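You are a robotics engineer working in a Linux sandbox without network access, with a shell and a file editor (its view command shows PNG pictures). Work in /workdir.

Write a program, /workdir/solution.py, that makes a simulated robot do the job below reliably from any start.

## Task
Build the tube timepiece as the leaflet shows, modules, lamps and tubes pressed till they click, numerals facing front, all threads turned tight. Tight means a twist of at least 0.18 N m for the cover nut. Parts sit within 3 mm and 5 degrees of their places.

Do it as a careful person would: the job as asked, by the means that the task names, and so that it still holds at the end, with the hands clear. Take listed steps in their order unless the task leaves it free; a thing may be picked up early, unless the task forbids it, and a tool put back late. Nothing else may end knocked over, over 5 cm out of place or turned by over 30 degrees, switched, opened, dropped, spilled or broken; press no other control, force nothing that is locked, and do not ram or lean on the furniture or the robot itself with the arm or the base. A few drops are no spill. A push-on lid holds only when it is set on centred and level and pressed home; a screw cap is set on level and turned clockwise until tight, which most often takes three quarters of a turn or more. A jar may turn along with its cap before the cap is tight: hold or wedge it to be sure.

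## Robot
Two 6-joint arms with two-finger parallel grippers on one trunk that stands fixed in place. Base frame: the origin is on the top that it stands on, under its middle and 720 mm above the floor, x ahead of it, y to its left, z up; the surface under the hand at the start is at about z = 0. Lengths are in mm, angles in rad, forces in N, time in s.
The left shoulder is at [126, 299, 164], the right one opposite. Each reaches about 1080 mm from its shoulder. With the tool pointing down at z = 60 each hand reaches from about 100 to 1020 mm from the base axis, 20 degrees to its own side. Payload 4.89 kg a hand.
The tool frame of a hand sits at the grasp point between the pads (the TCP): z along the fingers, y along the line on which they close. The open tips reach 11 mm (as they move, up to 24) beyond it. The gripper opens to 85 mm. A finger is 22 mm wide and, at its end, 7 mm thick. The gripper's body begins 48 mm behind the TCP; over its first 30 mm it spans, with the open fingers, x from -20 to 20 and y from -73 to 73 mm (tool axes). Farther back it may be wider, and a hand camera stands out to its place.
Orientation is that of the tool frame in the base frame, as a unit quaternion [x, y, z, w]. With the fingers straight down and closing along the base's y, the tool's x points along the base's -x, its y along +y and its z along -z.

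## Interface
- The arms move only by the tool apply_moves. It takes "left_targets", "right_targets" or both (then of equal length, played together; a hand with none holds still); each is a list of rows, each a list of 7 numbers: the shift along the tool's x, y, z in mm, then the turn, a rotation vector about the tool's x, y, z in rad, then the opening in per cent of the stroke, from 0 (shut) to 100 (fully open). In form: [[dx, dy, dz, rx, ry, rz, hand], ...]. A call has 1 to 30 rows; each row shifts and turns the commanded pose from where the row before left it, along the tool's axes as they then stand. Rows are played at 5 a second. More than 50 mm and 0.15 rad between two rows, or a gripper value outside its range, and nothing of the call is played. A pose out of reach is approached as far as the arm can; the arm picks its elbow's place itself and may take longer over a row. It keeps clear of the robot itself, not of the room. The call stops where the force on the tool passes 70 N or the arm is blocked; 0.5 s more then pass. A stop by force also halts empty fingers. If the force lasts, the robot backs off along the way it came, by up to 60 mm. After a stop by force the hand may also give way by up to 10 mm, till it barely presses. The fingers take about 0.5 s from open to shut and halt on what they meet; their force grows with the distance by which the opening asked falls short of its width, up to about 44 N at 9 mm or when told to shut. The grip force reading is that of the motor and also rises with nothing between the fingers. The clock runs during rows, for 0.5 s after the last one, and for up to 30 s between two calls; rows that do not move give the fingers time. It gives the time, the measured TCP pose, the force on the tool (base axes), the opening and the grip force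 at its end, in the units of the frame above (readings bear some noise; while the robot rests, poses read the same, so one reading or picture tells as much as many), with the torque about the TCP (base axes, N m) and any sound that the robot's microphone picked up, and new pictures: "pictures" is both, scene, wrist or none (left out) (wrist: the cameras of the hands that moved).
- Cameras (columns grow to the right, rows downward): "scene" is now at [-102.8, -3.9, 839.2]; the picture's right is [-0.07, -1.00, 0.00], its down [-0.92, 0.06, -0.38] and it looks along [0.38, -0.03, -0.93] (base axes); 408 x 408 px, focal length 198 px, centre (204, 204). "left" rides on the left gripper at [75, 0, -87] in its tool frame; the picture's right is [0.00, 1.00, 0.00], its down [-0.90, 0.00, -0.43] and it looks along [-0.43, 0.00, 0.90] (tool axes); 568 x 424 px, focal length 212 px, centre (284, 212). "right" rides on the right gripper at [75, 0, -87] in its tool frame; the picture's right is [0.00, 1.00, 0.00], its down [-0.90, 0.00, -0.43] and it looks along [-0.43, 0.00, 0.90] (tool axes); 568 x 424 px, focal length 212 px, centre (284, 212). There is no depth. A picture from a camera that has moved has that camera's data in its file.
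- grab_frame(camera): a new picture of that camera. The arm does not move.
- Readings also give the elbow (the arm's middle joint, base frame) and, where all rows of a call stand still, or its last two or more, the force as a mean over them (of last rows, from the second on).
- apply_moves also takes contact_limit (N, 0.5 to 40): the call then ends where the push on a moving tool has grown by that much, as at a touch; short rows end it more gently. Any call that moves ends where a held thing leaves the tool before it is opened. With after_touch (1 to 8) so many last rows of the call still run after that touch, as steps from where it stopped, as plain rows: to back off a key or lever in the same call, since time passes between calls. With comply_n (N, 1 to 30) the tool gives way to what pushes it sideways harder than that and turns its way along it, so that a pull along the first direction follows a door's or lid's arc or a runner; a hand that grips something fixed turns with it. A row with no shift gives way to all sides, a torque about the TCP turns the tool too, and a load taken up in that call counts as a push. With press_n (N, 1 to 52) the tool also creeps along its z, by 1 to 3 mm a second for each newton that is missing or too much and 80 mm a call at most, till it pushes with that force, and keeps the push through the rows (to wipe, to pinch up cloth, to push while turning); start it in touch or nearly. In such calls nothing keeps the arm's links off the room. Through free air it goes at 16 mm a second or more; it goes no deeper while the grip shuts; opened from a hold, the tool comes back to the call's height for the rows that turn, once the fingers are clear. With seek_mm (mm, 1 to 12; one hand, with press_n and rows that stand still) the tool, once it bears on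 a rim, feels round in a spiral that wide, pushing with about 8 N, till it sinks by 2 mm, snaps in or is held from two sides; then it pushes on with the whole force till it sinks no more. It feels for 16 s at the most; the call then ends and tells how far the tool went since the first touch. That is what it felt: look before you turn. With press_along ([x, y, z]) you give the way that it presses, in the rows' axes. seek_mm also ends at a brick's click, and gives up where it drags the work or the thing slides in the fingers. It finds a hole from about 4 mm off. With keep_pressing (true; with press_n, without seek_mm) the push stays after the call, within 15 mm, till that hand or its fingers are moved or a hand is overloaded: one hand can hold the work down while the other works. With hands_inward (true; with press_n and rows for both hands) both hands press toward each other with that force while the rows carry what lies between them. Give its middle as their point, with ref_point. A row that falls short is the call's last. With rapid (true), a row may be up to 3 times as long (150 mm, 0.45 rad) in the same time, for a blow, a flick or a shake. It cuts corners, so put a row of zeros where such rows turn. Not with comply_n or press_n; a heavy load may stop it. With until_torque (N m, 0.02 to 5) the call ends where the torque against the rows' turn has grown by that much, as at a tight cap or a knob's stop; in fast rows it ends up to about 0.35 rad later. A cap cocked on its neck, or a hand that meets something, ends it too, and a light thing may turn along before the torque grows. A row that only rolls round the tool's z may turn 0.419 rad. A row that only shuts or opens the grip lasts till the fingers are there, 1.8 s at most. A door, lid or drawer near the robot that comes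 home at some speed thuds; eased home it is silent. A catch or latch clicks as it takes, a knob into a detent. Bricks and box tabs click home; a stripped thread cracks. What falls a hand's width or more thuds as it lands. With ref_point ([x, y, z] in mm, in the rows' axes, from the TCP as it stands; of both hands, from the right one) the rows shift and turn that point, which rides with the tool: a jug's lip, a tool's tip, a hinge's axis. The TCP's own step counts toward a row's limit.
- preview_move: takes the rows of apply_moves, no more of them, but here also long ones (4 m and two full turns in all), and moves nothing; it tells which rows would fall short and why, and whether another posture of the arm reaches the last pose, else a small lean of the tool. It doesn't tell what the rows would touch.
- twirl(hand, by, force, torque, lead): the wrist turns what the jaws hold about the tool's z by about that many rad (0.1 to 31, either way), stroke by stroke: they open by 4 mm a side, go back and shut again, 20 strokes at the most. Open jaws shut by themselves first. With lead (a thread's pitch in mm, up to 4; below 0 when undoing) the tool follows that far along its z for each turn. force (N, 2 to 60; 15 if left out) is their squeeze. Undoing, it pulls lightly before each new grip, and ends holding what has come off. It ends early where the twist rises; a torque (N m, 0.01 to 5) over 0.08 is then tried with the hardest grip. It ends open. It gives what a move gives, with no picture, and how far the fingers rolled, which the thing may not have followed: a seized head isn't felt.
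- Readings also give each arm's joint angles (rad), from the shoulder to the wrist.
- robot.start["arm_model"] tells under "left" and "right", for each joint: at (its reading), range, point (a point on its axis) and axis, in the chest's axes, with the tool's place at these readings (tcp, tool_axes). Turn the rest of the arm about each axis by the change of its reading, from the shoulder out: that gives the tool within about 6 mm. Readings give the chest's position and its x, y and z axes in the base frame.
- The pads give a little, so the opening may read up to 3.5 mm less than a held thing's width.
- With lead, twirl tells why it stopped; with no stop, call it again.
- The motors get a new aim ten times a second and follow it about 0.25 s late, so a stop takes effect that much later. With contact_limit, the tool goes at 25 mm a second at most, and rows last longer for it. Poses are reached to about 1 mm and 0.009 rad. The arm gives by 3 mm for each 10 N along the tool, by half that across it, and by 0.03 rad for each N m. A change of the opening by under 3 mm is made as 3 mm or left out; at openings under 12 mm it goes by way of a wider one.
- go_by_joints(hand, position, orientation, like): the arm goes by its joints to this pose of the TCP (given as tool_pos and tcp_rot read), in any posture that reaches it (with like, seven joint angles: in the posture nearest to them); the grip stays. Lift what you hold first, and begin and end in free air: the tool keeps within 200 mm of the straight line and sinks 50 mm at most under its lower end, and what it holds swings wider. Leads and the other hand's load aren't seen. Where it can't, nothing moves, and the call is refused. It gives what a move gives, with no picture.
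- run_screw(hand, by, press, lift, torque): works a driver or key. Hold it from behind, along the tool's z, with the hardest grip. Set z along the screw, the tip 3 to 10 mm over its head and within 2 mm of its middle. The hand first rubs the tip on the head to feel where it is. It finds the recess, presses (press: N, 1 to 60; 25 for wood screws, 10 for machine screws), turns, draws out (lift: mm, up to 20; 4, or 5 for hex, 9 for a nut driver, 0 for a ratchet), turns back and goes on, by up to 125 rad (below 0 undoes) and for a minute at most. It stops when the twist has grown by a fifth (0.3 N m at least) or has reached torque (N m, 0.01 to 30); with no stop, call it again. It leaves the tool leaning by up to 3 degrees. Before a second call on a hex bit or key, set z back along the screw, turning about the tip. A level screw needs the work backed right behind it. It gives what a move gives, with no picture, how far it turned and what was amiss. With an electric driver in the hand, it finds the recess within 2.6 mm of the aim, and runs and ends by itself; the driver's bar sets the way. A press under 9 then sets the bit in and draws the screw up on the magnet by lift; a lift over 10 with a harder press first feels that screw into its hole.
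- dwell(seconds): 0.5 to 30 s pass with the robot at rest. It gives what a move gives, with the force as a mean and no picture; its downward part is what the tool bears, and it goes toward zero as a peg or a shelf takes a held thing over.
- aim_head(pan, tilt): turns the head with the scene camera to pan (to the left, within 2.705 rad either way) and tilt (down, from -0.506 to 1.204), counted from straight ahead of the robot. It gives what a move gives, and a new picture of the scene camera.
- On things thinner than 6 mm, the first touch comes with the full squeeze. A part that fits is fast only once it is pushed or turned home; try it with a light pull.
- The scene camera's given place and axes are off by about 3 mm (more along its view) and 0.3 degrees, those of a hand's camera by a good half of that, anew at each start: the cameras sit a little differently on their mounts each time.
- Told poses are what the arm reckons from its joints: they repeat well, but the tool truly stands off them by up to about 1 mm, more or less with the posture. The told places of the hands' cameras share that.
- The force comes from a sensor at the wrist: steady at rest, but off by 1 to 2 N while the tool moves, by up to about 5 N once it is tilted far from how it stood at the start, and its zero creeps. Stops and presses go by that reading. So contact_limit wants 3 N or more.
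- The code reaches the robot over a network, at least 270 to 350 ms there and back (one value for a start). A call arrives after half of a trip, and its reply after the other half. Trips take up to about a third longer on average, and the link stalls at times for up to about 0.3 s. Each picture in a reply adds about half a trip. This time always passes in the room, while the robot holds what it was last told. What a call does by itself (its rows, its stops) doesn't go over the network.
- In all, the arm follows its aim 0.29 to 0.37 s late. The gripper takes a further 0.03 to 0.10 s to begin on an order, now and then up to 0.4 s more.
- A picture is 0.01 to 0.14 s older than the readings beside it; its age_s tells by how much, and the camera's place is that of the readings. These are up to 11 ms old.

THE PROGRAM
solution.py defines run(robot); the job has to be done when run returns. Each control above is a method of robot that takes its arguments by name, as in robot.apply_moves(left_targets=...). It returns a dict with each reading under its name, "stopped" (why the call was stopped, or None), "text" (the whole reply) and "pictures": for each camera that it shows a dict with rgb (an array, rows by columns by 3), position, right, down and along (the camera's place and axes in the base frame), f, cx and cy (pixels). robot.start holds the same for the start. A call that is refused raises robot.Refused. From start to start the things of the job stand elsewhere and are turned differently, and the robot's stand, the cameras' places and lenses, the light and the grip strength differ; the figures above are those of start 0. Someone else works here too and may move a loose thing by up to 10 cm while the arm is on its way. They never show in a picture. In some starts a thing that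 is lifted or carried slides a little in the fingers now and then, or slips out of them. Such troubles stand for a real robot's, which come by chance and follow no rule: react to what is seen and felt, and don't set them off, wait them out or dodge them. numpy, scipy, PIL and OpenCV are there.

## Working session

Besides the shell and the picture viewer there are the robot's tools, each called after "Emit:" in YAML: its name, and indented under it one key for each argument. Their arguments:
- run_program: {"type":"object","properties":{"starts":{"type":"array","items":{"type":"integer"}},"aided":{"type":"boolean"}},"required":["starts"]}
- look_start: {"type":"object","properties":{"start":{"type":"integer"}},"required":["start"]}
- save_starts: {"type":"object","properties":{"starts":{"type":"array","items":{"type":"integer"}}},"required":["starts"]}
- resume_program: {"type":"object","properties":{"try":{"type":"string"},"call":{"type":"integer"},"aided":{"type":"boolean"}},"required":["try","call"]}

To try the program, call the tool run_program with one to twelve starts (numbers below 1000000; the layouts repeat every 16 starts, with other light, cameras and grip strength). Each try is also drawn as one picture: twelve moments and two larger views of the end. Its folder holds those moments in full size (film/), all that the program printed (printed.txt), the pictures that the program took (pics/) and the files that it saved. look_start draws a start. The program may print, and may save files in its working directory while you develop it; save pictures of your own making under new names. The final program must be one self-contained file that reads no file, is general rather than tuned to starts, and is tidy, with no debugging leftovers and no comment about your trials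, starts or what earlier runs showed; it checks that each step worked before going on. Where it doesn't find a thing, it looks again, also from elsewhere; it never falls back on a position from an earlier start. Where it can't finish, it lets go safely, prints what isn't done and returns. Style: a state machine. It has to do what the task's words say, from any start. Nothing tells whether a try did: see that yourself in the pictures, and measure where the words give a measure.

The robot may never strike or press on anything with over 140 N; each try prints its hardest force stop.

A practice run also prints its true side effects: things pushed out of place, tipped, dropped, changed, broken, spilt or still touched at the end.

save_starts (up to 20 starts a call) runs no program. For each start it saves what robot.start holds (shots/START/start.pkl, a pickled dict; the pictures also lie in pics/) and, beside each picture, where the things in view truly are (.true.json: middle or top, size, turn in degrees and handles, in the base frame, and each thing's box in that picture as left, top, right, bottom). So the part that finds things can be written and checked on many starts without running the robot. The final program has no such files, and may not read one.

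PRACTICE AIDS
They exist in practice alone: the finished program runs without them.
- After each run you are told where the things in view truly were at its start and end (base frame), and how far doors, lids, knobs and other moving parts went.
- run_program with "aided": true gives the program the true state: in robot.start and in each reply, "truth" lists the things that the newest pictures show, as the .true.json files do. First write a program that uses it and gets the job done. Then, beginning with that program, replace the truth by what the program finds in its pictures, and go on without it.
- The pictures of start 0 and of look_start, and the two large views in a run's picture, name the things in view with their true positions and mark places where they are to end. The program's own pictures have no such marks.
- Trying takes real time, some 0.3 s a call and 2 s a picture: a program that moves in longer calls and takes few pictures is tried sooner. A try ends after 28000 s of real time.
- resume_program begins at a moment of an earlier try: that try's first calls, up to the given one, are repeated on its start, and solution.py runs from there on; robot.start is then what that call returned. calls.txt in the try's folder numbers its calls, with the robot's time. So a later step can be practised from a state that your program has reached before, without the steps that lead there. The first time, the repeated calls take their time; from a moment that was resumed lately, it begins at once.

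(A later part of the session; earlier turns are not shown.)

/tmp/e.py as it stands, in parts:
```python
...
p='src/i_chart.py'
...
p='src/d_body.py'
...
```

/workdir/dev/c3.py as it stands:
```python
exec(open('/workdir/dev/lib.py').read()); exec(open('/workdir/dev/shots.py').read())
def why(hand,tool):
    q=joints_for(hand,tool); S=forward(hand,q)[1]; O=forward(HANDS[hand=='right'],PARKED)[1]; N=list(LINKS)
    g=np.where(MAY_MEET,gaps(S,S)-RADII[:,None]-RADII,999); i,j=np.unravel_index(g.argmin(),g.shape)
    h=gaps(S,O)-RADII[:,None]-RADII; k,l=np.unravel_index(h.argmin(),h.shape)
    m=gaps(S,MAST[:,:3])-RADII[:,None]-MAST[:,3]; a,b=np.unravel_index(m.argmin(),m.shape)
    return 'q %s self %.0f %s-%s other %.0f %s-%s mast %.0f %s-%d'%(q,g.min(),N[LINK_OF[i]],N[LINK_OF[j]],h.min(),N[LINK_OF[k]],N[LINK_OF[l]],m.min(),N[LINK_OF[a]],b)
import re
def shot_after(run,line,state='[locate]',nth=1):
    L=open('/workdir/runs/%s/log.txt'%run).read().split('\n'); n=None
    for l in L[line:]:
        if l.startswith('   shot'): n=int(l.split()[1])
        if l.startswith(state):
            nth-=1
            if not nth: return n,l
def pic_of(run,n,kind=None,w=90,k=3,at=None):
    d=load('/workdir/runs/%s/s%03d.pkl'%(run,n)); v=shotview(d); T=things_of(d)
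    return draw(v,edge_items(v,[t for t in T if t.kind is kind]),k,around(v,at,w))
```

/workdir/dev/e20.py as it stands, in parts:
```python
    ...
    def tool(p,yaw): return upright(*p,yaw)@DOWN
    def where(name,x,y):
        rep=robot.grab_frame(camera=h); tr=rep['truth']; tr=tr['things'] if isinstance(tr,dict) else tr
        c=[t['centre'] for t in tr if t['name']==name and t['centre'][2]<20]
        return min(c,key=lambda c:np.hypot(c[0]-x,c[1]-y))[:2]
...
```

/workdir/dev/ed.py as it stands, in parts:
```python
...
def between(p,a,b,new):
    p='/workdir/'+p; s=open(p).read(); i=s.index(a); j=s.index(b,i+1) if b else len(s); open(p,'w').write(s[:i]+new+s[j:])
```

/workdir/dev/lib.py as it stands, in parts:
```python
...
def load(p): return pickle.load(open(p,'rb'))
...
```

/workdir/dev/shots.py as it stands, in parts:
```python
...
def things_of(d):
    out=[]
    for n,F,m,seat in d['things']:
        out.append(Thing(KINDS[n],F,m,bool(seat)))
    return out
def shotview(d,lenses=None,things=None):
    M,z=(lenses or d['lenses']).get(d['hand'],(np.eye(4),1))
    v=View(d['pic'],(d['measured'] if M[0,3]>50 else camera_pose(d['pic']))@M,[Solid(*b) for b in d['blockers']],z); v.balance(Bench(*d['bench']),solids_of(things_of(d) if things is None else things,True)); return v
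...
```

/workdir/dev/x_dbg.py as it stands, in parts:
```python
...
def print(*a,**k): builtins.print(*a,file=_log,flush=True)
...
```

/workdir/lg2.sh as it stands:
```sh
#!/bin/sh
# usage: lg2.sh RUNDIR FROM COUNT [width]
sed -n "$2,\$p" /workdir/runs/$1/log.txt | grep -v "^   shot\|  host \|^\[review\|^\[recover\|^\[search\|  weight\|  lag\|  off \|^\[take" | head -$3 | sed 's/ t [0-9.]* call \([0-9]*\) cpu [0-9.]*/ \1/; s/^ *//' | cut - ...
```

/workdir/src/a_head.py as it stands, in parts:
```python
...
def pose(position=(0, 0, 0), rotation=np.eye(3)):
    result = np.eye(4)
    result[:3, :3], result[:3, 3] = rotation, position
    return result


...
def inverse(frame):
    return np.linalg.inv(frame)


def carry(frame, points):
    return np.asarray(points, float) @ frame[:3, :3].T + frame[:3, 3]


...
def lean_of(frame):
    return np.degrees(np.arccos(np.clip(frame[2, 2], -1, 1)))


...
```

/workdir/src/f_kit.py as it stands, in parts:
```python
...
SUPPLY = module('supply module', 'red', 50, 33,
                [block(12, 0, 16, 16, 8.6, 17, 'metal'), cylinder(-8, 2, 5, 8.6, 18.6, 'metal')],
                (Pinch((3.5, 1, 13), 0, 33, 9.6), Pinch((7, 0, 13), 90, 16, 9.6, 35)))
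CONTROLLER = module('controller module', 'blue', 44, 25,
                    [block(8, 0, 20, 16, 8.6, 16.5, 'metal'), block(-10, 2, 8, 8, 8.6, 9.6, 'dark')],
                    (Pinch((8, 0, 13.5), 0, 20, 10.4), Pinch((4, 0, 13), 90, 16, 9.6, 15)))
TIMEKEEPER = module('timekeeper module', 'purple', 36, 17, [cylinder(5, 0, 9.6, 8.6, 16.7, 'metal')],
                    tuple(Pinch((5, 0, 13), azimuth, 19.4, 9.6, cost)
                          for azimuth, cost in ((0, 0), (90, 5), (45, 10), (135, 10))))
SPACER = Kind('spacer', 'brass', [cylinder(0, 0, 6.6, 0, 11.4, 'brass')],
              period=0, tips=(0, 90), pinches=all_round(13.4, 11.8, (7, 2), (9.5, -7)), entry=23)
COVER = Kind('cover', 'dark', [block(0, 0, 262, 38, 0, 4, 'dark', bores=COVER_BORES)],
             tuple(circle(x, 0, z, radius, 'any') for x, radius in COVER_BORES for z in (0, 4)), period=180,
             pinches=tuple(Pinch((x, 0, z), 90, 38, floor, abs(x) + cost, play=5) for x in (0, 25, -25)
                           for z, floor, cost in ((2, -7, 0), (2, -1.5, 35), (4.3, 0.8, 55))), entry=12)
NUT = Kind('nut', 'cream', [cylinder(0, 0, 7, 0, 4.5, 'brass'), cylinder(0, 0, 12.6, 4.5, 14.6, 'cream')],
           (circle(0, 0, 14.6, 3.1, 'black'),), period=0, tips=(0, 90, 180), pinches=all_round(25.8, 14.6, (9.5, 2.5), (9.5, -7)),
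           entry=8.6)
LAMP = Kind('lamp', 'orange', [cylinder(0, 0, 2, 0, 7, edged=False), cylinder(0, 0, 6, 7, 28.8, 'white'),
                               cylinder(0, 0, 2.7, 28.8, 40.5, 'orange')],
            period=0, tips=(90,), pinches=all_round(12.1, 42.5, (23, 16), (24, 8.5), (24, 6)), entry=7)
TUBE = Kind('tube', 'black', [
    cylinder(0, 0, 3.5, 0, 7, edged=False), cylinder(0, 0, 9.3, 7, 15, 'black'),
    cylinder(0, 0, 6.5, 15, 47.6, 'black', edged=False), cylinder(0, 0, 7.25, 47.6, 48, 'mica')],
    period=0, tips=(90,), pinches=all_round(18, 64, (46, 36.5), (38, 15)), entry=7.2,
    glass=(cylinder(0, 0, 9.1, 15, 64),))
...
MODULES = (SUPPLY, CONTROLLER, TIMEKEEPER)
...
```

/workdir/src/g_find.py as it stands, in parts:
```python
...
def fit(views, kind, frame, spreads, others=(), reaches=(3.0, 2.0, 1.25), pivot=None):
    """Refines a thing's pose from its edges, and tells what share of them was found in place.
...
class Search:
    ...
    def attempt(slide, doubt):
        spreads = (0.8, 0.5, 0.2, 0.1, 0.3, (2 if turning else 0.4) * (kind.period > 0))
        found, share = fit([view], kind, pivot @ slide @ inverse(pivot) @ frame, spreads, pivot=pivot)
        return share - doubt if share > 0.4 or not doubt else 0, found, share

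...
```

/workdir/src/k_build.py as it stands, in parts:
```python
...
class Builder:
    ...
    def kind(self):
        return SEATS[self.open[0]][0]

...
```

```bash
cd /workdir; cat dev/shots.py | cut -c1-260 | head -30; cat dev/lib.py | head -8 | cut -c1-200; cat > dev/hb.py <<'E'
exec(open('/workdir/dev/c3.py').read())
import glob,sys,pickle
from multiprocessing import Pool
NAMES={SUPPLY:'supply module',CONTROLLER:'controller module',TIMEKEEPER:'timekeeper module',SPACER:'cover spacer',COVER:'clock cover',NUT:'cover nut',LAMP:'dot lamp',TUBE:'digit tube'}
def one(f):
    d=load(f)
    if d['load'] is None or not d['truth'] or d['taken'] is None: return None
    th=things_of(d)[d['load']]; tool=d['measured']; F=tool@d['taken']; kind=th.kind
    mid=carry(F,kind.middle)
    T=sorted([t for t in d['truth'] if t['name']==NAMES[kind]],key=lambda t:np.linalg.norm(t['centre']-mid))
    if not T: return None
    off=(T[0]['centre']-mid)@tool[:3,:3]
    if np.abs(off).max()>30 or abs(T[0]['tilt']-lean_of(F))>3: return None
    v=shotview(d); pivot=pose(carry(F,d['pinch']),tool[:3,:3]); out=[]
    spreads=(0.8,0.5,0.2,0.1,0.3,0.4*(kind.period>0))
    for s in (np.zeros(3),2.5*X,-2.5*X,5*X,-5*X,2.5*Z,-2.5*Z,4.5*Z,-4.5*Z):
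        fr,share=fit([v],kind,pivot@pose(s)@inverse(pivot)@F,spreads,pivot=pivot)
        out.append((share,*((carry(fr,kind.middle)-mid)@tool[:3,:3])))
    return f,kind.name,off,np.array(out),tool[2,3]
if __name__=='__main__':
    fs=sorted(glob.glob('/workdir/runs/0[45]*_start*/s*.pkl')); fs=[f for f in fs if 'states' not in f]
    with Pool(2) as p: R=[r for r in p.map(one,fs,20) if r]
    pickle.dump(R,open('/workdir/dev/hb.pkl','wb')); print(len(R))
E
time python3 dev/hb.py
```

```text
exec(open('/workdir/dev/truth.py').read())
KINDS={k.name:k for k in (PLINTH,COVER,TUBE_HOLDER,MODULE_HOLDER,COVER_REST,*MODULES,NUT,SPACER,LAMP,TUBE)}
def rundir(s): return sorted(glob.glob('/workdir/runs/*_start%d'%s))[-1] if isinstance(s,int) else '/workdir/runs/'+s
def things_of(d):
    out=[]
    for n,F,m,seat in d['things']:
        out.append(Thing(KINDS[n],F,m,bool(seat)))
    return out
def shotview(d,lenses=None,things=None):
    M,z=(lenses or d['lenses']).get(d['hand'],(np.eye(4),1))
    v=View(d['pic'],(d['measured'] if M[0,3]>50 else camera_pose(d['pic']))@M,[Solid(*b) for b in d['blockers']],z); v.balance(Bench(*d['bench']),solids_of(things_of(d) if things is None else things,True)); return v
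def shots(s): return [load(f) for f in sorted(glob.glob(rundir(s)+'/s[0-9]*.pkl'))]
def edge_items(v,things,col=(255,255,0)): return [(carry(t.frame,visible_edges(v,t.kind,t.frame,solids_of([o for o in things if o is not t]))[:,:3]),col) for t in things]
import glob,pickle,sys,json,os
for f in sorted(glob.glob('/workdir/src/*.py')): exec(compile(open(f).read(),f,'exec'))
np.set_printoptions(precision=2,suppress=True,linewidth=200)
def save(name,im): cv2.imwrite('/workdir/view/'+name+'.png',np.ascontiguousarray(np.clip(im,0,255).astype(np.uint8)[...,::-1]))
MOUNT0=pose((75,0,-87),np.array([[0,-np.cos(.4443),-np.sin(.4443)],[1,0,0],[0,-np.sin(.4443),np.cos(.4443)]]))
def load(p): return pickle.load(open(p,'rb'))
def draw(view,items,k=3,crop=None,g=0.7,rot=True):
    im=(255*(np.clip(view.image,0,255)/255)**g).astype(np.uint8); im=cv2.resize(im,None,fx=k,fy=k,interpolation=cv2.INTER_CUBIC)
1177
real	1m35.271s
user	1m54.948s
sys	0m9.273s
```

```bash
cd /workdir; cat > dev/hb2.py <<'E'
import pickle,numpy as np,collections
np.set_printoptions(precision=1,suppress=True,linewidth=200)
R=pickle.load(open('dev/hb.pkl','rb'))
by=collections.defaultdict(list)
for f,k,off,out,z in R:
    sc=np.where(out[:5,0]>0.4,out[:5,0]-0.12,0); sc[0]=out[0,0]; b=sc.argmax()
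    by[k].append((f,off,out,b))
for k,v in by.items():
    e=np.array([o[b,1:]-off for f,off,o,b in v]); s=np.array([o[0,0] for f,off,o,b in v])
    print(k,len(v),'slides',sum(b>0 for *_,b in v),'share0 pct',np.percentile(s,[2,10,50]).round(2).tolist(),'err mean',e.mean(0),'sd',e.std(0))
    for f,off,o,b in v:
        if b>0 or np.abs(o[b,1:]-off)[:2].max()>2: print('    ',f[14:-4],'true',off,'pick',b,o[b,1:],'shares',(100*o[:,0]).astype(int))
E
python3 dev/hb2.py | cut -c1-170 | head -80
```

```text
supply module 96 slides 8 share0 pct [0.31, 0.56, 0.68] err mean [0.2 0.  0.5] sd [0.6 0.5 0.7]
     045_start28/s015 true [-3.4 -0.  -0.9] pick 2 [-4.  -0.2 -0.1] shares [31 29 88 23 88 30 80 29 65]
     045_start28/s016 true [-3.   0.4 -0.6] pick 4 [-4.2 -0.2  0.1] shares [31 32 69 29 72 32 60 33 58]
     045_start28/s017 true [-3.   0.4 -0.7] pick 4 [-4.1 -0.2  0.1] shares [29 28 66 27 72 28 59 26 59]
     045_start31/s016 true [-2.5 -0.  -1.1] pick 4 [-2.8  0.1  0. ] shares [64 31 66 26 77 34 66 36 72]
     045_start31/s017 true [-2.6  0.1 -1.2] pick 4 [-2.8  0.   0.1] shares [55 29 77 32 79 35 67 28 74]
     045_start31/s018 true [-2.8  0.1 -1.7] pick 4 [-2.9  0.   0.1] shares [54 34 64 32 85 29 68 36 67]
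     046_start40/s015 true [-2.9  0.6 -1.6] pick 2 [-2.7  0.  -0.1] shares [31 41 86 20 85 38 88 39 72]
     050_start90/s028 true [-3.5  0.4 -1.7] pick 4 [-3.5  0.7  0. ] shares [25 31 83 32 83 27 73 32 68]
controller module 86 slides 4 share0 pct [0.43, 0.52, 0.7] err mean [0.5 0.1 0.4] sd [0.7 0.5 0.8]
     046_start42/s021 true [-0.5  0.2 -0.1] pick 1 [0.2 0.  0. ] shares [51 64 55 22 34 67 49 66 52]
     051_start100/s022 true [-1.1  0.1 -0.7] pick 2 [-0.4  0.3  0.1] shares [52 56 68 31 43 64 47 42 37]
     051_start105/s024 true [ 0.6  0.5 -2.3] pick 2 [-0.3  0.3  0.1] shares [65 42 77 33 50 52 60 46 43]
     051_start105/s025 true [ 0.8  0.3 -1.5] pick 2 [-0.3  0.3  0.2] shares [57 38 80 30 49 64 69 43 42]
timekeeper module 115 slides 2 share0 pct [0.54, 0.57, 0.65] err mean [0.  0.  0.4] sd [0.6 0.5 0.8]
     045_start31/s048 true [ 0.6  0.4 -1. ] pick 2 [-0.5  0.   0.1] shares [56 31 68 24 40 61 56 23 28]
     045_start31/s049 true [ 0.3  0.3 -1. ] pick 2 [-0.4  0.   0.1] shares [58 29 71 21 40 63 63 27 26]
spacer 122 slides 2 share0 pct [0.68, 0.76, 0.89] err mean [0.3 0.  0.4] sd [0.5 0.5 0.3]
     045_start29/s032 true [-0.4  0.1 -0.4] pick 2 [-0.1 -0.1  0.1] shares [78 82 91 20 38 88 82 47 32]
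     051_start99/s034 true [-0.7 -0.1 -0.3] pick 2 [-0.2  0.   0.1] shares [ 87  79 100   8  50  91  58  12  16]
cover 52 slides 0 share0 pct [0.43, 0.65, 0.72] err mean [ 1.2 -0.1  0.7] sd [5.2 0.6 0.6]
     045_start29/s044 true [-26.7  -0.5   0. ] pick 0 [0.  0.4 0.5] shares [43 33 28 31 31 37 29 33 24]
     045_start29/s045 true [-27.   -0.1  -0.3] pick 0 [0.1 0.4 0.5] shares [43 33 31 31 33 34 28 32 24]
nut 182 slides 1 share0 pct [0.37, 0.44, 0.55] err mean [ 0.5  0.  -0. ] sd [0.8 0.4 1. ]
     045_start20/s061 true [-0.7  0.1  3.3] pick 0 [2.  0.1 0.2] shares [53 57 18 54 16 67 15 66 10]
     045_start20/s062 true [-0.6  0.4  3.3] pick 0 [2.  0.2 0.2] shares [50 52 21 53 16 67 14 71 16]
     045_start22/s059 true [-0.5 -0.3  1.7] pick 0 [1.7 0.1 0.1] shares [53 51 23 47 17 63 13 65 13]
     045_start22/s060 true [-0.5 -0.4  2.6] pick 0 [1.7 0.1 0.2] shares [53 51 23 46 18 68 14 66 12]
     045_start22/s061 true [-0.4 -0.7  2.5] pick 0 [1.9 0.2 0.2] shares [52 46 18 49 16 61 13 68 14]
     045_start22/s062 true [-0.5 -0.4  2.5] pick 0 [1.9 0.1 0.2] shares [44 44 20 48 17 57 14 68 13]
     045_start30/s067 true [-0.2 -0.2  1.9] pick 0 [ 1.9 -0.   0.1] shares [64 66 13 68 15 60 13 55 13]
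     045_start30/s068 true [-0.3 -0.1  1.5] pick 0 [1.8 0.1 0.1] shares [60 63 14 62 13 62 15 54 11]
     046_start33/s055 true [-0.2 -0.2 -4.4] pick 2 [-3.4 -0.3 -0.1] shares [23 11 58 22 54 20 58 21 52]
     046_start33/s056 true [ 3.   0.3 -4. ] pick 0 [ 0.   0.1 -0. ] shares [45 33 44 26 15 32 50 33 21]
lamp 118 slides 0 share0 pct [0.45, 0.54, 0.73] err mean [ 0.6 -0.   1.3] sd [0.6 0.5 0.4]
     051_start107/s076 true [-2.3 -0.4 -1.1] pick 0 [-0.1  0.4 -0. ] shares [54 32 56 28 39 43 56 25 63]
tube 406 slides 25 share0 pct [0.21, 0.37, 0.57] err mean [ 0.3 -0.1 -0. ] sd [0.9 0.5 1.8]
     045_start18/s096 true [1.5 0.2 4.9] pick 1 [3.1 0.  0. ] shares [32 50 32 40 20 54 33 65 46]
     045_start18/s097 true [1.6 0.1 4.6] pick 1 [ 3. -0.  0.] shares [33 47 29 37 23 51 39 59 41]
     045_start18/s098 true [1.3 0.4 5.5] pick 1 [ 3.  -0.1  0. ] shares [37 51 32 42 19 51 37 67 35]
     045_start18/s099 true [0.7 0.5 4.2] pick 1 [ 2.5 -0.2  0.1] shares [38 58 25 51 24 59 35 61 37]
     045_start18/s103 true [0.4 0.1 4.5] pick 1 [ 2.8 -0.1  0.1] shares [29 50 30 43 19 55 30 65 33]
     045_start18/s128 true [ 0.7 -0.1  4.1] pick 1 [ 2.4 -0.4  0.1] shares [25 53 37 48 28 60 32 67 35]
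     045_start18/s129 true [0.9 0.4 4.3] pick 1 [ 2.6 -0.4  0.1] shares [38 53 35 41 23 61 33 60 35]
     045_start18/s131 true [0.7 0.1 4.3] pick 1 [ 2.6 -0.4  0.1] shares [30 52 32 43 30 61 32 65 35]
     045_start18/s132 true [0.5 0.1 3.4] pick 1 [ 2.5 -0.4  0.1] shares [41 55 28 45 22 62 32 69 33]
     045_start18/s133 true [0.3 0.1 3.7] pick 1 [ 2.4 -0.4  0.1] shares [28 55 34 45 27 60 30 69 37]
     045_start18/s134 true [0.7 0.4 4.3] pick 1 [ 2.5 -0.4  0.1] shares [35 52 32 42 32 62 34 66 41]
     045_start18/s135 true [0.4 0.4 4.3] pick 1 [ 2.5 -0.4  0.1] shares [30 56 35 39 25 59 30 66 39]
     045_start22/s112 true [-0.1  0.1 -3.8] pick 2 [-2.8  0.4 -0.1] shares [53 39 66 37 57 45 83 49 84]
     045_start22/s115 true [ 0.  -0.1 -4.1] pick 2 [-3.   0.4 -0.1] shares [48 33 61 34 51 40 74 45 79]
     045_start29/s084 true [-0.9 -0.2 -3.3] pick 2 [-2.7  0.3 -0. ] shares [25 30 43 25 43 25 45 27 40]
     045_start29/s085 true [-0.9 -0.2 -3.3] pick 4 [-2.9  0.3  0.1] shares [31 26 45 25 50 27 45 27 45]
     045_start29/s093 true [ 0.1 -0.3 -3.8] pick 2 [-2.9  0.3 -0. ] shares [25 24 45 24 43 28 46 25 45]
     045_start29/s097 true [-0.8 -0.3 -3.3] pick 0 [ 1.2 -0.   0.1] shares [21 21 30 20 24 22 36 25 36]
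     045_start29/s098 true [-0.  -0.2 -3.3] pick 2 [-2.9  0.3 -0. ] shares [22 26 43 22 42 28 50 26 45]
     045_start29/s100 true [ 0.  -0.2 -3.5] pick 2 [-2.9  0.3 -0. ] shares [22 22 46 19 44 22 50 16 48]
     045_start29/s101 true [ 0.  -0.2 -3.5] pick 2 [-2.9  0.3 -0. ] shares [24 25 46 18 45 24 46 20 46]
     045_start29/s104 true [-0.5 -0.5 -3.8] pick 2 [-2.9  0.3 -0. ] shares [24 27 46 21 45 30 49 25 46]
     045_start29/s106 true [-0.5 -0.2 -3.2] pick 2 [-2.9  0.3 -0. ] shares [22 19 44 19 42 25 46 20 45]
     045_start29/s108 true [-0.1  0.1 -4.3] pick 2 [-2.9  0.3 -0. ] shares [22 25 46 15 44 19 50 18 46]
     045_start29/s109 true [-0.1  0.1 -4.3] pick 4 [-3.1  0.3  0.1] shares [20 20 45 20 46 19 49 20 45]
     045_start29/s110 true [-0.1  0.1 -4.3] pick 2 [-2.9  0.3 -0. ] shares [21 26 49 19 45 20 49 22 45]
     045_start30/s123 true [-0.7 -0.4  2.4] pick 0 [ 1.3 -0.1  0.1] shares [57 56 27 32 37 55 29 53 33]
```

```bash
cd /workdir; python3 dev/hb2.py | cut -c1-150 | tail -n +63 | head -24; cat > dev/hb3.py <<'E'
import pickle,numpy as np,collections
np.set_printoptions(precision=1,suppress=True,linewidth=200)
R=pickle.load(open('dev/hb.pkl','rb'))
for f,k,off,out,z in R:
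    if k=='tube' and out[0,0]<0.42 and np.abs(off).max()<2: print(f[14:-4],off,out[0,1:],(100*out[:,0]).astype(int))
E
python3 dev/hb3.py | head -40
```

```text
     045_start29/s110 true [-0.1  0.1 -4.3] pick 2 [-2.9  0.3 -0. ] shares [21 26 49 19 45 20 49 22 45]
     045_start30/s123 true [-0.7 -0.4  2.4] pick 0 [ 1.3 -0.1  0.1] shares [57 56 27 32 37 55 29 53 33]
045_start22/s097 [-0.2 -0.2 -0.2] [-0.4  0.1 -0. ] [40 21 31 36 30 25 33 33 41]
045_start26/s107 [-1.3 -0.3 -0.1] [ 0.2 -0.1  0. ] [37 34 25 34 43 46 37 37 44]
045_start26/s108 [-1.3 -0.3 -0.1] [ 0.3 -0.3  0. ] [38 26 22 27 40 38 24 32 45]
045_start26/s109 [-1.3 -0.3 -0.1] [ 0.2 -0.2  0. ] [39 32 20 31 49 45 23 36 49]
045_start29/s081 [ 0.1 -0.1  0.2] [-0.3  0.5 -0. ] [39 24 27 28 37 33 42 25 24]
045_start29/s082 [-0.6 -0.3  0.4] [-0.1  0.6 -0. ] [37 26 37 30 34 32 40 26 24]
045_start30/s103 [-1.2  0.2  0.2] [0.2 0.1 0. ] [39 24 33 16 26 40 32 19 34]
046_start38/s102 [-0.9  0.1  0.1] [-0.2 -0.6  0. ] [41 24 22 13 21 32 39 13 35]
051_start100/s146 [ 0.3  0.1 -0.3] [ 0.9 -0.   0.1] [36 37 28 16 38 42 25 37 39]
051_start101/s079 [-0.3  0.2  0.1] [ 0.2 -0.2  0. ] [34 26 22 27 28 34 26 34 34]
051_start101/s096 [-0.4 -0.  -0.4] [-0.1  0.3 -0. ] [40 21 37 37 38 43 43 28 28]
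051_start103/s079 [-0.4  0.1  0.5] [ 0.5 -0.   0. ] [34 36 28 27 26 44 16 21 44]
```

```bash
cd /workdir; cat > dev/hb4.py <<'E'
import pickle,numpy as np,collections
np.set_printoptions(precision=1,suppress=True,linewidth=200)
R=pickle.load(open('dev/hb.pkl','rb'))
for name,doubt in (('x only',[0,.12,.12,.12,.12,9,9,9,9]),('x z',[0]+[.12]*8),('x z .10',[0]+[.12]*4+[.10]*4),('x.15 z .12',[0]+[.15]*4+[.12]*4),('x.15 z .14',[0]+[.15]*4+[.14]*4)):
    bad=collections.Counter(); L=[]
    for f,k,off,out,z in R:
        if k=='cover': continue
        sc=np.where(out[:,0]>0.4,out[:,0]-doubt,0); sc[0]=out[0,0]; b=sc.argmax(); e=out[b,1:]-off
        if abs(e[0]-0.4)>1.5: bad[k]+=1; L.append((f[14:-4],k,off,b,out[b,1:],(100*out[:,0]).astype(int)))
    print(name,dict(bad))
for l in L: print(*l)
E
python3 dev/hb4.py | cut -c1-150 | head -40
```

```text
x only {'tube': 27, 'nut': 12, 'timekeeper module': 2, 'supply module': 3, 'lamp': 5}
x z {'spacer': 3, 'tube': 7, 'supply module': 10, 'nut': 10, 'timekeeper module': 2, 'lamp': 10, 'controller module': 2}
x z .10 {'spacer': 5, 'tube': 5, 'supply module': 12, 'nut': 12, 'timekeeper module': 3, 'lamp': 14, 'controller module': 3}
x.15 z .12 {'spacer': 3, 'tube': 5, 'supply module': 10, 'nut': 10, 'timekeeper module': 2, 'lamp': 10, 'controller module': 2}
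x.15 z .14 {'nut': 10, 'supply module': 6, 'timekeeper module': 2, 'lamp': 9, 'tube': 4, 'spacer': 1}
045_start20/s061 nut [-0.7  0.1  3.3] 0 [2.  0.1 0.2] [53 57 18 54 16 67 15 66 10]
045_start22/s019 supply module [-0.2 -0.4  1.2] 7 [-1.8  0.3  4.3] [61 61 20 25 30 72 41 78 23]
045_start22/s059 nut [-0.5 -0.3  1.7] 0 [1.7 0.1 0.1] [53 51 23 47 17 63 13 65 13]
045_start27/s034 timekeeper module [-0.8 -0.5  1. ] 0 [1.2 0.5 0.1] [72 69 45 33 46 63 36 45 33]
045_start27/s080 lamp [-1.  -0.2 -0.7] 6 [ 1.3  0.3 -2.4] [39 30 41 31 13 25 54 26 26]
045_start28/s016 supply module [-3.   0.4 -0.6] 4 [-4.2 -0.2  0.1] [31 32 69 29 72 32 60 33 58]
045_start28/s017 supply module [-3.   0.4 -0.7] 4 [-4.1 -0.2  0.1] [29 28 66 27 72 28 59 26 59]
045_start29/s085 tube [-0.9 -0.2 -3.3] 4 [-2.9  0.3  0.1] [31 26 45 25 50 27 45 27 45]
045_start29/s089 tube [-0.2 -0.2 -3.4] 0 [-1.5  0.  -0.1] [36 27 44 21 43 25 45 21 44]
045_start29/s097 tube [-0.8 -0.3 -3.3] 0 [ 1.2 -0.   0.1] [21 21 30 20 24 22 36 25 36]
045_start30/s066 nut [-0.2 -0.   1.7] 0 [1.8 0.  0.1] [66 67 15 64 13 67 18 60 12]
045_start30/s067 nut [-0.2 -0.2  1.9] 0 [ 1.9 -0.   0.1] [64 66 13 68 15 60 13 55 13]
045_start30/s068 nut [-0.3 -0.1  1.5] 0 [1.8 0.1 0.1] [60 63 14 62 13 62 15 54 11]
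045_start30/s081 nut [0.5 0.3 2.1] 7 [-1.3  0.1  4.4] [40 36 22 22 20 51 18 54 18]
045_start30/s082 nut [-0.2 -0.2  1.4] 0 [ 1.7 -0.   0.2] [60 65 21 60 13 66 17 66 16]
045_start30/s123 tube [-0.7 -0.4  2.4] 0 [ 1.3 -0.1  0.1] [57 56 27 32 37 55 29 53 33]
045_start31/s053 timekeeper module [ 1.1 -0.3 -0.5] 0 [-0.2  0.   0. ] [61 21 71 15 37 67 59 16 26]
046_start33/s055 nut [-0.2 -0.2 -4.4] 6 [-1.5 -0.3 -2.5] [23 11 58 22 54 20 58 21 52]
046_start33/s056 nut [ 3.   0.3 -4. ] 0 [ 0.   0.1 -0. ] [45 33 44 26 15 32 50 33 21]
046_start38/s070 lamp [ 0.9  0.3 -0.3] 7 [-2.1 -0.7  4.4] [54 60 45 28 32 70 54 74 31]
046_start42/s075 lamp [-0.8 -0.1 -1.6] 7 [-2.2  0.4  4.4] [66 58 64 37 31 75 70 83 75]
046_start45/s061 nut [0.2 0.2 0.4] 5 [-1.5 -0.1  2.5] [44 42 47 21 24 62 40 50 16]
050_start90/s030 supply module [ 1.  -0.3 -1.4] 0 [-0.4  0.   0. ] [67 41 73 26 33 73 63 43 46]
051_start104/s015 supply module [-0.4  0.2 -0.1] 5 [-1.5  0.   2.4] [66 34 68 27 35 85 53 41 23]
051_start104/s016 supply module [ 0.1 -0.   0.4] 5 [-1.7  0.1  2.4] [53 63 64 25 31 74 46 45 44]
051_start107/s068 lamp [-1.9 -0.2 -0.9] 0 [-0.   0.4 -0. ] [54 46 56 26 35 41 56 39 60]
051_start107/s073 lamp [-2.1 -0.1 -1.1] 8 [ 1.8  0.4 -4.4] [47 38 56 33 37 41 60 33 62]
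051_start107/s074 lamp [-2.  -0.1 -1.1] 0 [-0.   0.3 -0. ] [50 48 58 26 37 43 60 29 62]
051_start107/s075 lamp [-1.9  0.5 -0.7] 0 [ 0. -0. -0.] [43 28 37 30 20 41 41 11 52]
051_start107/s076 lamp [-2.3 -0.4 -1.1] 0 [-0.1  0.4 -0. ] [54 32 56 28 39 43 56 25 63]
051_start107/s077 lamp [-2.   0.3 -0.8] 0 [-0.   0.4 -0. ] [54 46 58 26 39 43 62 35 61]
051_start111/s038 spacer [-1.   0.2 -0.9] 7 [-2.7 -0.5  4.4] [58 56 47 17 44 84 43 91 24]
```

```bash
cd /workdir; cp -r src bak/c12; python3 - <<'E'
exec(open('dev/ed.py').read())
between('src/g_find.py',"    slides = [pose(x * X) for x in (2.5, -2.5, 5, -5)]\n","    if turning and kind in MODULES:",
"""    along = (2.5, -2.5, 5, -5) + (9, -9, 26, -26) * (kind is COVER)
    deeper = {COVER: (2.5, 4.5, 6.5), TUBE: (2.5, -2.5, 4.5, -4.5)}.get(kind, ())
    attempts = [attempt(pose(), 0), *[attempt(pose(slide), 0.12) for slide in (*np.outer(along, X), *np.outer(deeper, Z))]]
""")
E
cat dev/ed.py; grep -n -A16 "def attempt(slide" src/g_find.py; for r in 96 98 104; do echo == $r; grep -n "^take\|^fetch\|no longer\|^bring\|^align\|^locate\|^plan\|^search" runs/051_start$r/log.txt | cut -c1-120 | head -8; done
```

```text
def sub(p,a,b,n=1):
    p='/workdir/'+p; s=open(p).read(); assert s.count(a)>=1,(p,a); open(p,'w').write(s.replace(a,b) if n==0 else s.replace(a,b,n))
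def between(p,a,b,new):
    p='/workdir/'+p; s=open(p).read(); i=s.index(a); j=s.index(b,i+1) if b else len(s); open(p,'w').write(s[:i]+new+s[j:])
171:    def attempt(slide, doubt):
172-        spreads = (0.8, 0.5, 0.2, 0.1, 0.3, (2 if turning else 0.4) * (kind.period > 0))
173-        found, share = fit([view], kind, pivot @ slide @ inverse(pivot) @ frame, spreads, pivot=pivot)
174-        return share - doubt if share > 0.4 or not doubt else 0, found, share
175-
176-    along = (2.5, -2.5, 5, -5) + (9, -9, 26, -26) * (kind is COVER)
177-    deeper = {COVER: (2.5, 4.5, 6.5), TUBE: (2.5, -2.5, 4.5, -4.5)}.get(kind, ())
178-    attempts = [attempt(pose(), 0), *[attempt(pose(slide), 0.12) for slide in (*np.outer(along, X), *np.outer(deeper, Z))]]
179-    if turning and kind in MODULES:
180-        attempts += [attempt(turn(frame[:3, 2] @ pivot[:3, :3], yaw), 0.06) for yaw in (5, -5, 10, -10, 16, -16)]
181-    return max(attempts, key=lambda result: result[0])[1:]
182-
183-
184-def sight_of(view, thing, solids):
185-    """How much a view has to say about a thing: little if it is far off, nothing if it is hidden."""
186-    points = carry(thing.frame, thing.kind.middle + (thing.kind.corners - thing.kind.middle) / 2)
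187-    seen = view.shows(points[points[:, 2] >= np.median(points[:, 2])], solids).mean()
== 96
121:bring: the left arm stopped short: stopped in row 23 (left hand): the held thing left the tool; the commanded pose i
264:bring: the right arm stopped short: stopped in row 8 (right hand): the held thing left the tool; the commanded pose 
280:take: the fingers did not close on the nut
290:take: the fingers did not close on the nut
300:take: the fingers did not close on the nut
310:take: the fingers did not close on the nut
320:take: the fingers did not close on the nut
330:take: the fingers did not close on the nut
== 98
44:take: the fingers did not close on the supply module
54:take: the fingers did not close on the supply module
64:take: the fingers did not close on the supply module
74:take: the fingers did not close on the supply module
84:take: the fingers did not close on the supply module
94:take: the fingers did not close on the supply module
104:take: the fingers did not close on the supply module
114:take: the fingers did not close on the supply module
== 104
41:the nut is no longer where it was
174:take: the fingers did not close on the spacer
185:take: the fingers did not close on the spacer
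197:take: the fingers did not close on the spacer
209:take: the fingers did not close on the spacer
223:take: the fingers did not close on the spacer
242:take: the fingers did not close on the spacer
261:take: the fingers did not close on the spacer
```

```bash
cd /workdir; ./lg2.sh 051_start96 248 26 150; echo; ./lg2.sh 051_start98 24 20 150; echo; ./lg2.sh 051_start104 150 22 150
```

```text
twist 0.31 height 0.7
[screw] 399 
check 0.72 z -0.0
[check] 406 
nut [ 310. -215.   10.] 0.80(z0 t0 y0) 0.52(z13 t90 y-169) 0.52(z15 t180 y0)
[locate] 414 nut [ 310.27 -214.61    0.  ] y0 t0 m0.80
[plan] 414 right seat 6 cost 29 lean 0/0 open 39
hover 0.8019350336663928 [ 0.37 -0.42  0.  ] 0.0
! apply_moves 427 stopped in row 8 (right hand): the held thing left the tool; the commanded pose is now the measured one []
bring: the right arm stopped short: stopped in row 8 (right hand): the held thing left the tool; the commanded pose is now the measured one
nut [ 336. -147.   10.] 0.76(z0 t0 y0) 0.61(z13 t90 y96) 0.63(z15 t180 y0)
nut [ 336. -147.   10.] 0.78(z0 t0 y0) 0.54(z13 t90 y-50) 0.50(z15 t180 y0)
[locate] 446 nut [ 336.09 -147.09    0.  ] y0 t0 m0.78
[plan] 446 right seat 6 cost 29 lean 0/0 open 39
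hover 0.8593536386677944 [ 0.19 -0.27  0.  ] 0.0
take: the fingers did not close on the nut
[locate] 470 nut [ 336.29 -147.36    0.  ] y0 t0 m0.78
[plan_rough] 470 right seat None cost 30 lean 0/0 open 50
take: the fingers did not close on the nut
[locate] 493 nut [ 336.29 -147.36    0.  ] y0 t0 m0.78
[plan_rough] 493 right seat None cost 30 lean 0/0 open 50
take: the fingers did not close on the nut
[locate] 516 nut [ 336.29 -147.36    0.  ] y0 t0 m0.78
[plan_rough] 516 right seat None cost 30 lean 0/0 open 50
take: the fingers did not close on the nut
[locate] 540 nut [ 336.29 -147.36    0.  ] y0 t0 m0.78

supply module [ 368. -241.    8.] 0.83(z0 t0 y-2) 0.77(z7 t0 y-2) 0.64(z2 t35 y-1) 0.58(z19 t180 y0) 0.65(z2 t35 y-1) 0.38(z14 t113 y-2)
controller module [387. -60.   8.] 0.56(z0 t0 y-96) 0.63(z7 t0 y-93) 0.44(z2 t35 y-101) 0.40(z2 t35 y-81)
timekeeper module [399.  16.   8.] 0.52(z17 t180 y0) 0.50(z0 t0 y-96) 0.76(z7 t0 y-96) 0.32(z15 t113 y84) 0.34(z15 t113 y-93) 0.41(z2 t35 y-66)
nut [338.  90.  10.] 0.78(z0 t0 y0) 0.49(z13 t90 y173) 0.52(z15 t180 y0)
nut [266.  -5.  10.] 0.76(z0 t0 y0) 0.47(z13 t90 y-131) 0.53(z15 t180 y0)
nut [280.  42.  10.] 0.03(z13 t90 y140)
lamp [258. 433.  35.] 0.83(z7 t0 y0) 0.00(z6 t90 y105) 0.13(z20 t90 y120)
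lamp [296. 426.  35.] 0.00(z6 t90 y150) 0.33(z20 t90 y149) 0.83(z7 t0 y0)
spacer [276.  37.   6.] 0.88(z-0 t0 y0) 0.67(z7 t90 y174)
spacer [ 198. -189.    6.] 0.73(z7 t90 y125) 0.88(z-0 t0 y0)
[survey] 63 plinth [167. 194.   0.] y-34 t0 m0.64; tube hol [268. 499.   0.] y-90 t0 m0.81; tube [242. 574.   7.] y-90 t0 m0.00; tube [294. 574.   7.]
supply module [ 364. -239.    8.] 0.86(z0 t0 y-2) 0.51(z7 t0 y-1) 0.57(z2 t35 y-0) 0.56(z2 t35 y-3) 0.43(z19 t180 y0) 0.29(z14 t113 y177)
level 0.86 free 0.90 lean 0
[locate] 71 supply module [ 371.04 -239.41    0.  ] y-2 t0 m0.86
[plan] 71 right seat 0 cost 5 lean 0/0 open 46
hover 0.8721731012281897 [ 0.01 -0.22  0.  ] 0.44704291399094803
take: the fingers did not close on the supply module
[locate] 95 supply module [ 371.05 -239.64    0.  ] y-3 t0 m0.86
[plan_rough] 95 right seat None cost 30 lean 0/0 open 50
take: the fingers did not close on the supply module

check 0.75 z 0.8
[check] 221 
spacer [ 183. -453.    6.] 0.63(z7 t90 y16) 0.77(z-0 t0 y0)
[locate] 229 spacer [ 182.66 -453.02   -0.  ] y0 t0 m0.77
[plan] 229 left seat 4 cost 46 lean 12/12 open 26
balk left refused [ 188.14 -457.56   90.25] [ 1.22  1.19  0.34  1.46  1.37 -2.08] [10. 46.]
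balk left no route [ 181. -453.   83.] [ 1.23  1.24  0.26  1.38  1.4  -2.18] [-3. 46.]
[plan] 230 left seat 4 cost 50 lean 12/12 open 26
balk left refused [ 181. -453.   83.] [ 1.23  1.15  0.45  1.53  1.37 -1.92] [-1. 46.]
[plan] 231 left seat 4 cost 74 lean 6/6 open 26
balk left refused [ 187.09 -455.43   81.09] [ 1.24  1.12  0.52  1.62  1.44 -2.04] [-1. 45.]
balk left no route [ 180. -452.   82.] [ 1.26  1.15  0.44  1.53  1.48 -2.15] [-3. 46.]
[plan] 232 left seat 4 cost 75 lean 6/6 open 26
balk left refused [ 180. -452.   82.] [ 1.26  1.19  0.36  1.47  1.5  -2.41] [-4. 46.]
[plan] 233 left seat 4 cost 75 lean 6/6 open 26
balk left refused [ 186.78 -455.35   81.09] [ 1.24  1.09  0.58  1.67  1.43 -1.8 ] [ 4. 45.]
[plan] 234 left seat 4 cost 78 lean 20/20 open 26
hover 0.7507856200373887 [-0.14  0.11  0.  ] 0.0
take: the fingers did not close on the spacer
! REFUSED go_by_joints 246 it found no way there; nothing moved
[locate] 259 spacer [ 182.52 -452.9    -0.  ] y0 t0 m0.77
[plan_rough] 259 left seat None cost 67 lean 15/15 open 39
```

```bash
cd /workdir; cat src/b_arm.py; sed -n 95,214p src/c_space.py
```

```text
# ---------------------------------------------------------------- the arms' geometry

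SHOULDER = np.array([60.0, -420.0, 164.0])
CAMERA = np.array([75.0, 0.0, -87.0])
MIRROR = {'right': np.diag([1.0, 1, 1, 1]), 'left': np.diag([1.0, -1, 1, 1])}
JOINT_LOW = np.array([-2.9, -1.55, 0.25, -1.05, 0.3, -3.0])
JOINT_HIGH = np.array([2.9, 1.85, 2.76, 4.6, 2.84, 3.0])
PARKED = np.array([1.57, 0.0, 0.6, 3.5, 1.57, 0.0])
LINKS = {'foot': (75, 2), 'column': (60, 3), 'shoulder': (60, 3), 'upper': (50, 10), 'elbow': (55, 3),
         'fore': (38, 11), 'wrist1': (40, 4), 'wrist2': (40, 4), 'gripper': (40, 6), 'knuckles': (23, 5),
         'pads': (11, 3), 'camera': (20, 2)}
LINK_OF = np.repeat(np.arange(len(LINKS)), [count for _, count in LINKS.values()])
RADII = np.array([radius for radius, _ in LINKS.values()], float)[LINK_OF]
WIDER = RADII + np.array([0, 0, 6, 12, 18, 0, 0, 0, 0, 0, 0, 0])[LINK_OF]
ALONG = np.concatenate([np.linspace(0, 1, count) for _, count in LINKS.values()])[:, None]
MAY_MEET = np.array([5, 5, 5, 6, 8, 8, 99, 99, 99, 99, 99, 99])[LINK_OF][:, None] <= LINK_OF
MAST = np.vstack([[[0, 0, 0, 45], [0, 0, 40, 45], [-110, 0, 840, 70]],
                  np.linspace([-50, 0, 90, 20], [-130, 0, 800, 20], 24)])


def forward(hand, q):
    """The tool's pose, and spheres that fill the arm, at the six joint angles q."""
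    ahead = np.array([np.cos(q[0]), np.sin(q[0]), 0])
    side = np.array([-ahead[1], ahead[0], 0])
    pitch = q[1] + q[2] - q[3] + np.pi / 2
    upper, fore, wrist, level = (np.sin(a) * ahead + np.cos(a) * Z
                                 for a in (q[1], q[1] + q[2], pitch, pitch + np.pi / 2))
    shoulder = SHOULDER + 138 * side
    elbow = shoulder + 425 * upper - 131 * side
    first = elbow + 392 * fore
    second = first + 127 * side
    third = second + 100 * wrist
    z = level * np.sin(q[4]) + side * np.cos(q[4])
    x = (side * np.sin(q[4]) - level * np.cos(q[4])) * np.sin(q[5]) - wrist * np.cos(q[5])
    y = (side * np.sin(q[4]) - level * np.cos(q[4])) * np.cos(q[5]) + wrist * np.sin(q[5])
    tcp = third + 242 * z
    ends = np.array([
        (SHOULDER - 164 * Z, SHOULDER - 100 * Z), (SHOULDER - 100 * Z, SHOULDER + 20 * Z),
        (shoulder - 100 * side, shoulder + 20 * side), (shoulder, shoulder + 400 * upper),
        (elbow + 20 * side, elbow + 140 * side), (elbow, first), (first - 20 * side, second),
        (second - 20 * wrist, third), (third - 20 * z, tcp - 85 * z),
        (tcp - 50 * (z + y), tcp - 50 * (z - y)), (tcp + 10 * z - 18 * y, tcp + 10 * z + 18 * y),
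        (tcp + 80 * x - 100 * z - 10 * y, tcp + 80 * x - 100 * z + 10 * y)])[LINK_OF]
    mirror = MIRROR[hand]
    spheres = (ends[:, 0] + ALONG * (ends[:, 1] - ends[:, 0])) @ mirror[:3, :3]
    return mirror @ pose(tcp, np.column_stack([x, y, z])) @ mirror, spheres


def joints_for(hand, tool):
    """The joint angles of the elbow-up posture for this tool pose, or None if it is out of range."""
    tool = MIRROR[hand] @ tool @ MIRROR[hand]
    x, z = tool[:3, 0], tool[:3, 2]
    third = tool[:3, 3] - 242 * z - SHOULDER
    radius = np.hypot(third[0], third[1])
    if radius < 150:
        return None
    heading = wrap(np.arctan2(third[1], third[0]) - np.arcsin(134 / radius), 2 * np.pi)
    ahead = np.array([np.cos(heading), np.sin(heading), 0])
    side = np.array([-ahead[1], ahead[0], 0])
    swing = np.arccos(np.clip(z @ side, -1, 1))
    pitch = np.arctan2(z @ ahead, z[2]) - np.pi / 2
    wrist = np.sin(pitch) * ahead + np.cos(pitch) * Z
    level = np.cos(pitch) * ahead - np.sin(pitch) * Z
    first = third - 100 * wrist
    cosine = ((first @ ahead) ** 2 + first[2] ** 2 - 425 ** 2 - 392 ** 2) / (2 * 425 * 392)
    if abs(cosine) > 1:
        return None
    bend = np.arccos(cosine)
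    lift = np.arctan2(first @ ahead, first[2]) - np.arctan2(392 * np.sin(bend), 425 + 392 * cosine)
    roll = np.arctan2(x @ (side * np.sin(swing) - level * np.cos(swing)), -x @ wrist)
    q = np.array([heading, lift, bend, (lift + bend + np.pi / 2 - pitch + 1.3) % (2 * np.pi) - 1.3, swing, roll])
    return q if np.all((q >= JOINT_LOW) & (q <= JOINT_HIGH)) else None


def gaps(a, b):
    return np.sqrt(np.maximum((a * a).sum(1)[:, None] + (b * b).sum(1) - 2 * a @ b.T, 0))


def self_clearance(spheres, others):
    """How much room an arm has beyond what the robot keeps from itself."""
    return min((gaps(spheres, spheres) - WIDER[:, None] - RADII)[MAY_MEET].min() - 30,
               (gaps(spheres, others) - RADII[:, None] - RADII).min() - 35,
               (gaps(spheres, MAST[:, :3]) - WIDER[:, None] - MAST[:, 3]).min() - 26)
        behind = np.maximum(self.far + np.where(beside_leaflet, np.minimum(lean, 40), lean) - x, z - 275)
        over_neighbour = np.minimum(np.minimum(z - 230, self.far - 50 - x), self.left + 230 - y)
        return min(behind.min(), np.maximum(self.left + 135 - y, over_neighbour).min())

    def holds(self, points, margin=0):
        """Which points lie over the part of the bench that belongs to this kit."""
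        x, y = points[..., 0], points[..., 1]
        return ((x > -40 - margin) & (x < self.far + 15 + margin)
                & (y > self.left - MAT_LENGTH - 130 - margin) & (y < self.left + 120 + margin))

    def on_mat(self, points):
        return ((np.abs(points[..., 0] - self.far + MAT_DEPTH / 2) < MAT_DEPTH / 2)
                & (np.abs(points[..., 1] - self.left + MAT_LENGTH / 2) < MAT_LENGTH / 2))


class Planner:
    """Tells whether a pose is free for one arm and finds ways between poses, keeping off the shunned postures."""
    LOW_LINKS = LINK_OF >= list(LINKS).index('wrist1')
    BULK = LOW_LINKS & (LINK_OF != list(LINKS).index('pads'))

    def __init__(self, hand, other_joints, bench, solids, floor=0.0, shunned=()):
        self.hand, self.bench, self.clutter, self.floor = hand, bench, Clutter(solids), floor
        self.shunned = np.reshape(shunned, (-1, 6))
        self.others = forward(HANDS[hand == 'right'], other_joints)[1]

    def room(self, tool, opening, load=None):
        """The arm's room from the robot itself, and the hand's room from everything else."""
        q = joints_for(self.hand, tool)
        if q is None:
            return -99.0, -99.0
        spheres = forward(self.hand, q)[1]
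        own = min(self_clearance(spheres, self.others), *(160 * np.linalg.norm(self.shunned - q, axis=1) - 30),
                  *(150 * np.minimum(q - JOINT_LOW, JOINT_HIGH - q)))
        if own < -20:
            return own, -99.0
        points = carry(tool, finger_points(opening) if load is None else np.vstack([finger_points(opening), load]))
        radii = np.concatenate([RADII[self.BULK] + 8, np.zeros(len(points))])
        near = np.vstack([spheres[self.BULK], points])
        things = (np.minimum(self.clutter.distances(near), near[:, 2] - self.floor) - radii).min()
        walls = min(self.bench.clearance(spheres, RADII), self.bench.clearance(points, np.zeros(len(points))))
        return own, min(things, walls)

    def sees(self, tool, target):
        """Whether the line from the hand's camera to the target is clear of the robot and of tall things."""
        ray = np.linspace(target, carry(tool, CAMERA), 30)[1:]
        spheres = forward(self.hand, joints_for(self.hand, tool))[1]
        behind = LINK_OF < list(LINKS).index('wrist1')
        robot = np.vstack([np.column_stack([spheres, RADII])[behind], np.column_stack([self.others, RADII]), MAST])
        return (gaps(ray, robot[:, :3]) - robot[:, 3]).min() > 14 and self.clutter.distances(ray[3:]).min() > 4

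    def sweep(self, start, goal):
        """Poses along the straight way through joint space; near the bench at evenly changing height."""
        first, last = joints_for(self.hand, start), joints_for(self.hand, goal)
        count = max(2, int(distance(start, goal) / 46), int(angle_between(start, goal) / 8))
        while True:
            path = [forward(self.hand, q)[0] for q in np.linspace(first, last, count)]
            if max(start[2, 3], goal[2, 3]) < 400:
                for tool, height in zip(path, np.linspace(start[2, 3], goal[2, 3], count)):
                    tool[2, 3] = height
            if all(distance(a, b) < 46 and angle_between(a, b) < 8 for a, b in zip(path, path[1:])):
                return path
            count += 1 + count // 8

    def route(self, start, goal, opening, load=None):
        """A free path of poses from start to goal, as low and as direct as may be, or None."""
        ends = [(end, self.room(end, opening, load)) for end in (start, goal)]

        def free(tool):
            wanted = np.min([np.add(room, -1 + max(distance(tool, end) - 25, 0) / 3) for end, room in ends], axis=0)
            return np.all(np.array(self.room(tool, opening, load)) >= np.clip(wanted, (-15, -20), (12, 14)))

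        def leg(a, b):
            if not (free(a) and free(b)):
                return None
            path = self.sweep(a, b)
            halves = [straight(p, q, 23)[0] for p, q in zip(path, path[1:])]
            if not all(free(tool) for tool in path[::4] + path + halves):
                return None
            jumps = np.diff([joints_for(self.hand, tool) for tool in path], axis=0)
            return [*path[1:], b] if np.abs(jumps).max() < 0.45 else None

        def raised(tool, height):
            return shifted(tool, max(height - tool[2, 3], 0) * Z)

        for height in (0, 110, 135, 160, 200):
            stops = [start, raised(start, height), raised(goal, height), goal]
            legs = [leg(a, b) for a, b in zip(stops, stops[1:]) if not np.allclose(a, b)]
            if all(legs):
                return sum(legs, [])
        return self.explore(start, goal, leg, [raised(end, 170) for end in (start, goal)])

    def escape(self, start, opening, load=None):
        """The shortest straight way from a cramped pose to a free one on which the room never shrinks."""
        if min(self.room(start, opening, load)) < 0:
            for step in sorted(lattice(range(-320, 81, 40), range(-320, 321, 40), (40, 80, 120)), key=np.linalg.norm):
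                if min(self.room(shifted(start, step), opening, load)) > 15:
                    path = straight(start, shifted(start, step), 25)
                    rooms = [min(*self.room(tool, opening, load), 15) for tool in [start, *path]]
                    if np.all(rooms > np.maximum.accumulate(rooms) - 3):
                        return path
        return []

    def explore(self, start, goal, leg, stops):
        """Grows ways from both ends through ever more distant stops until two of them meet."""
        first, last = joints_for(self.hand, start), joints_for(self.hand, goal)
        if first is None or last is None:
            return None
        chance, sides = np.random.default_rng(0), ([[start]], [[goal]])
        for spread in np.linspace(0.2, 1.2, 250):
            q = first + chance.random() * (last - first) + spread * chance.normal(size=6) * (1, .6, .7, .5, .3, .5)
            stop = stops.pop() if stops else forward(self.hand, np.clip(q, JOINT_LOW + 0.1, JOINT_HIGH - 0.1))[0]
            ways = []
            for side in sides:
                near = sorted(side, key=lambda way: 10 * len(way) + distance(way[-1], stop))[:4]
                ways.append(next((way + path for way in near if (path := leg(way[-1], stop))), None))
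                if ways[-1]:
                    side.append(ways[-1])
            if all(ways):
                return ways[0][1:] + ways[1][-2::-1]
        return None
```

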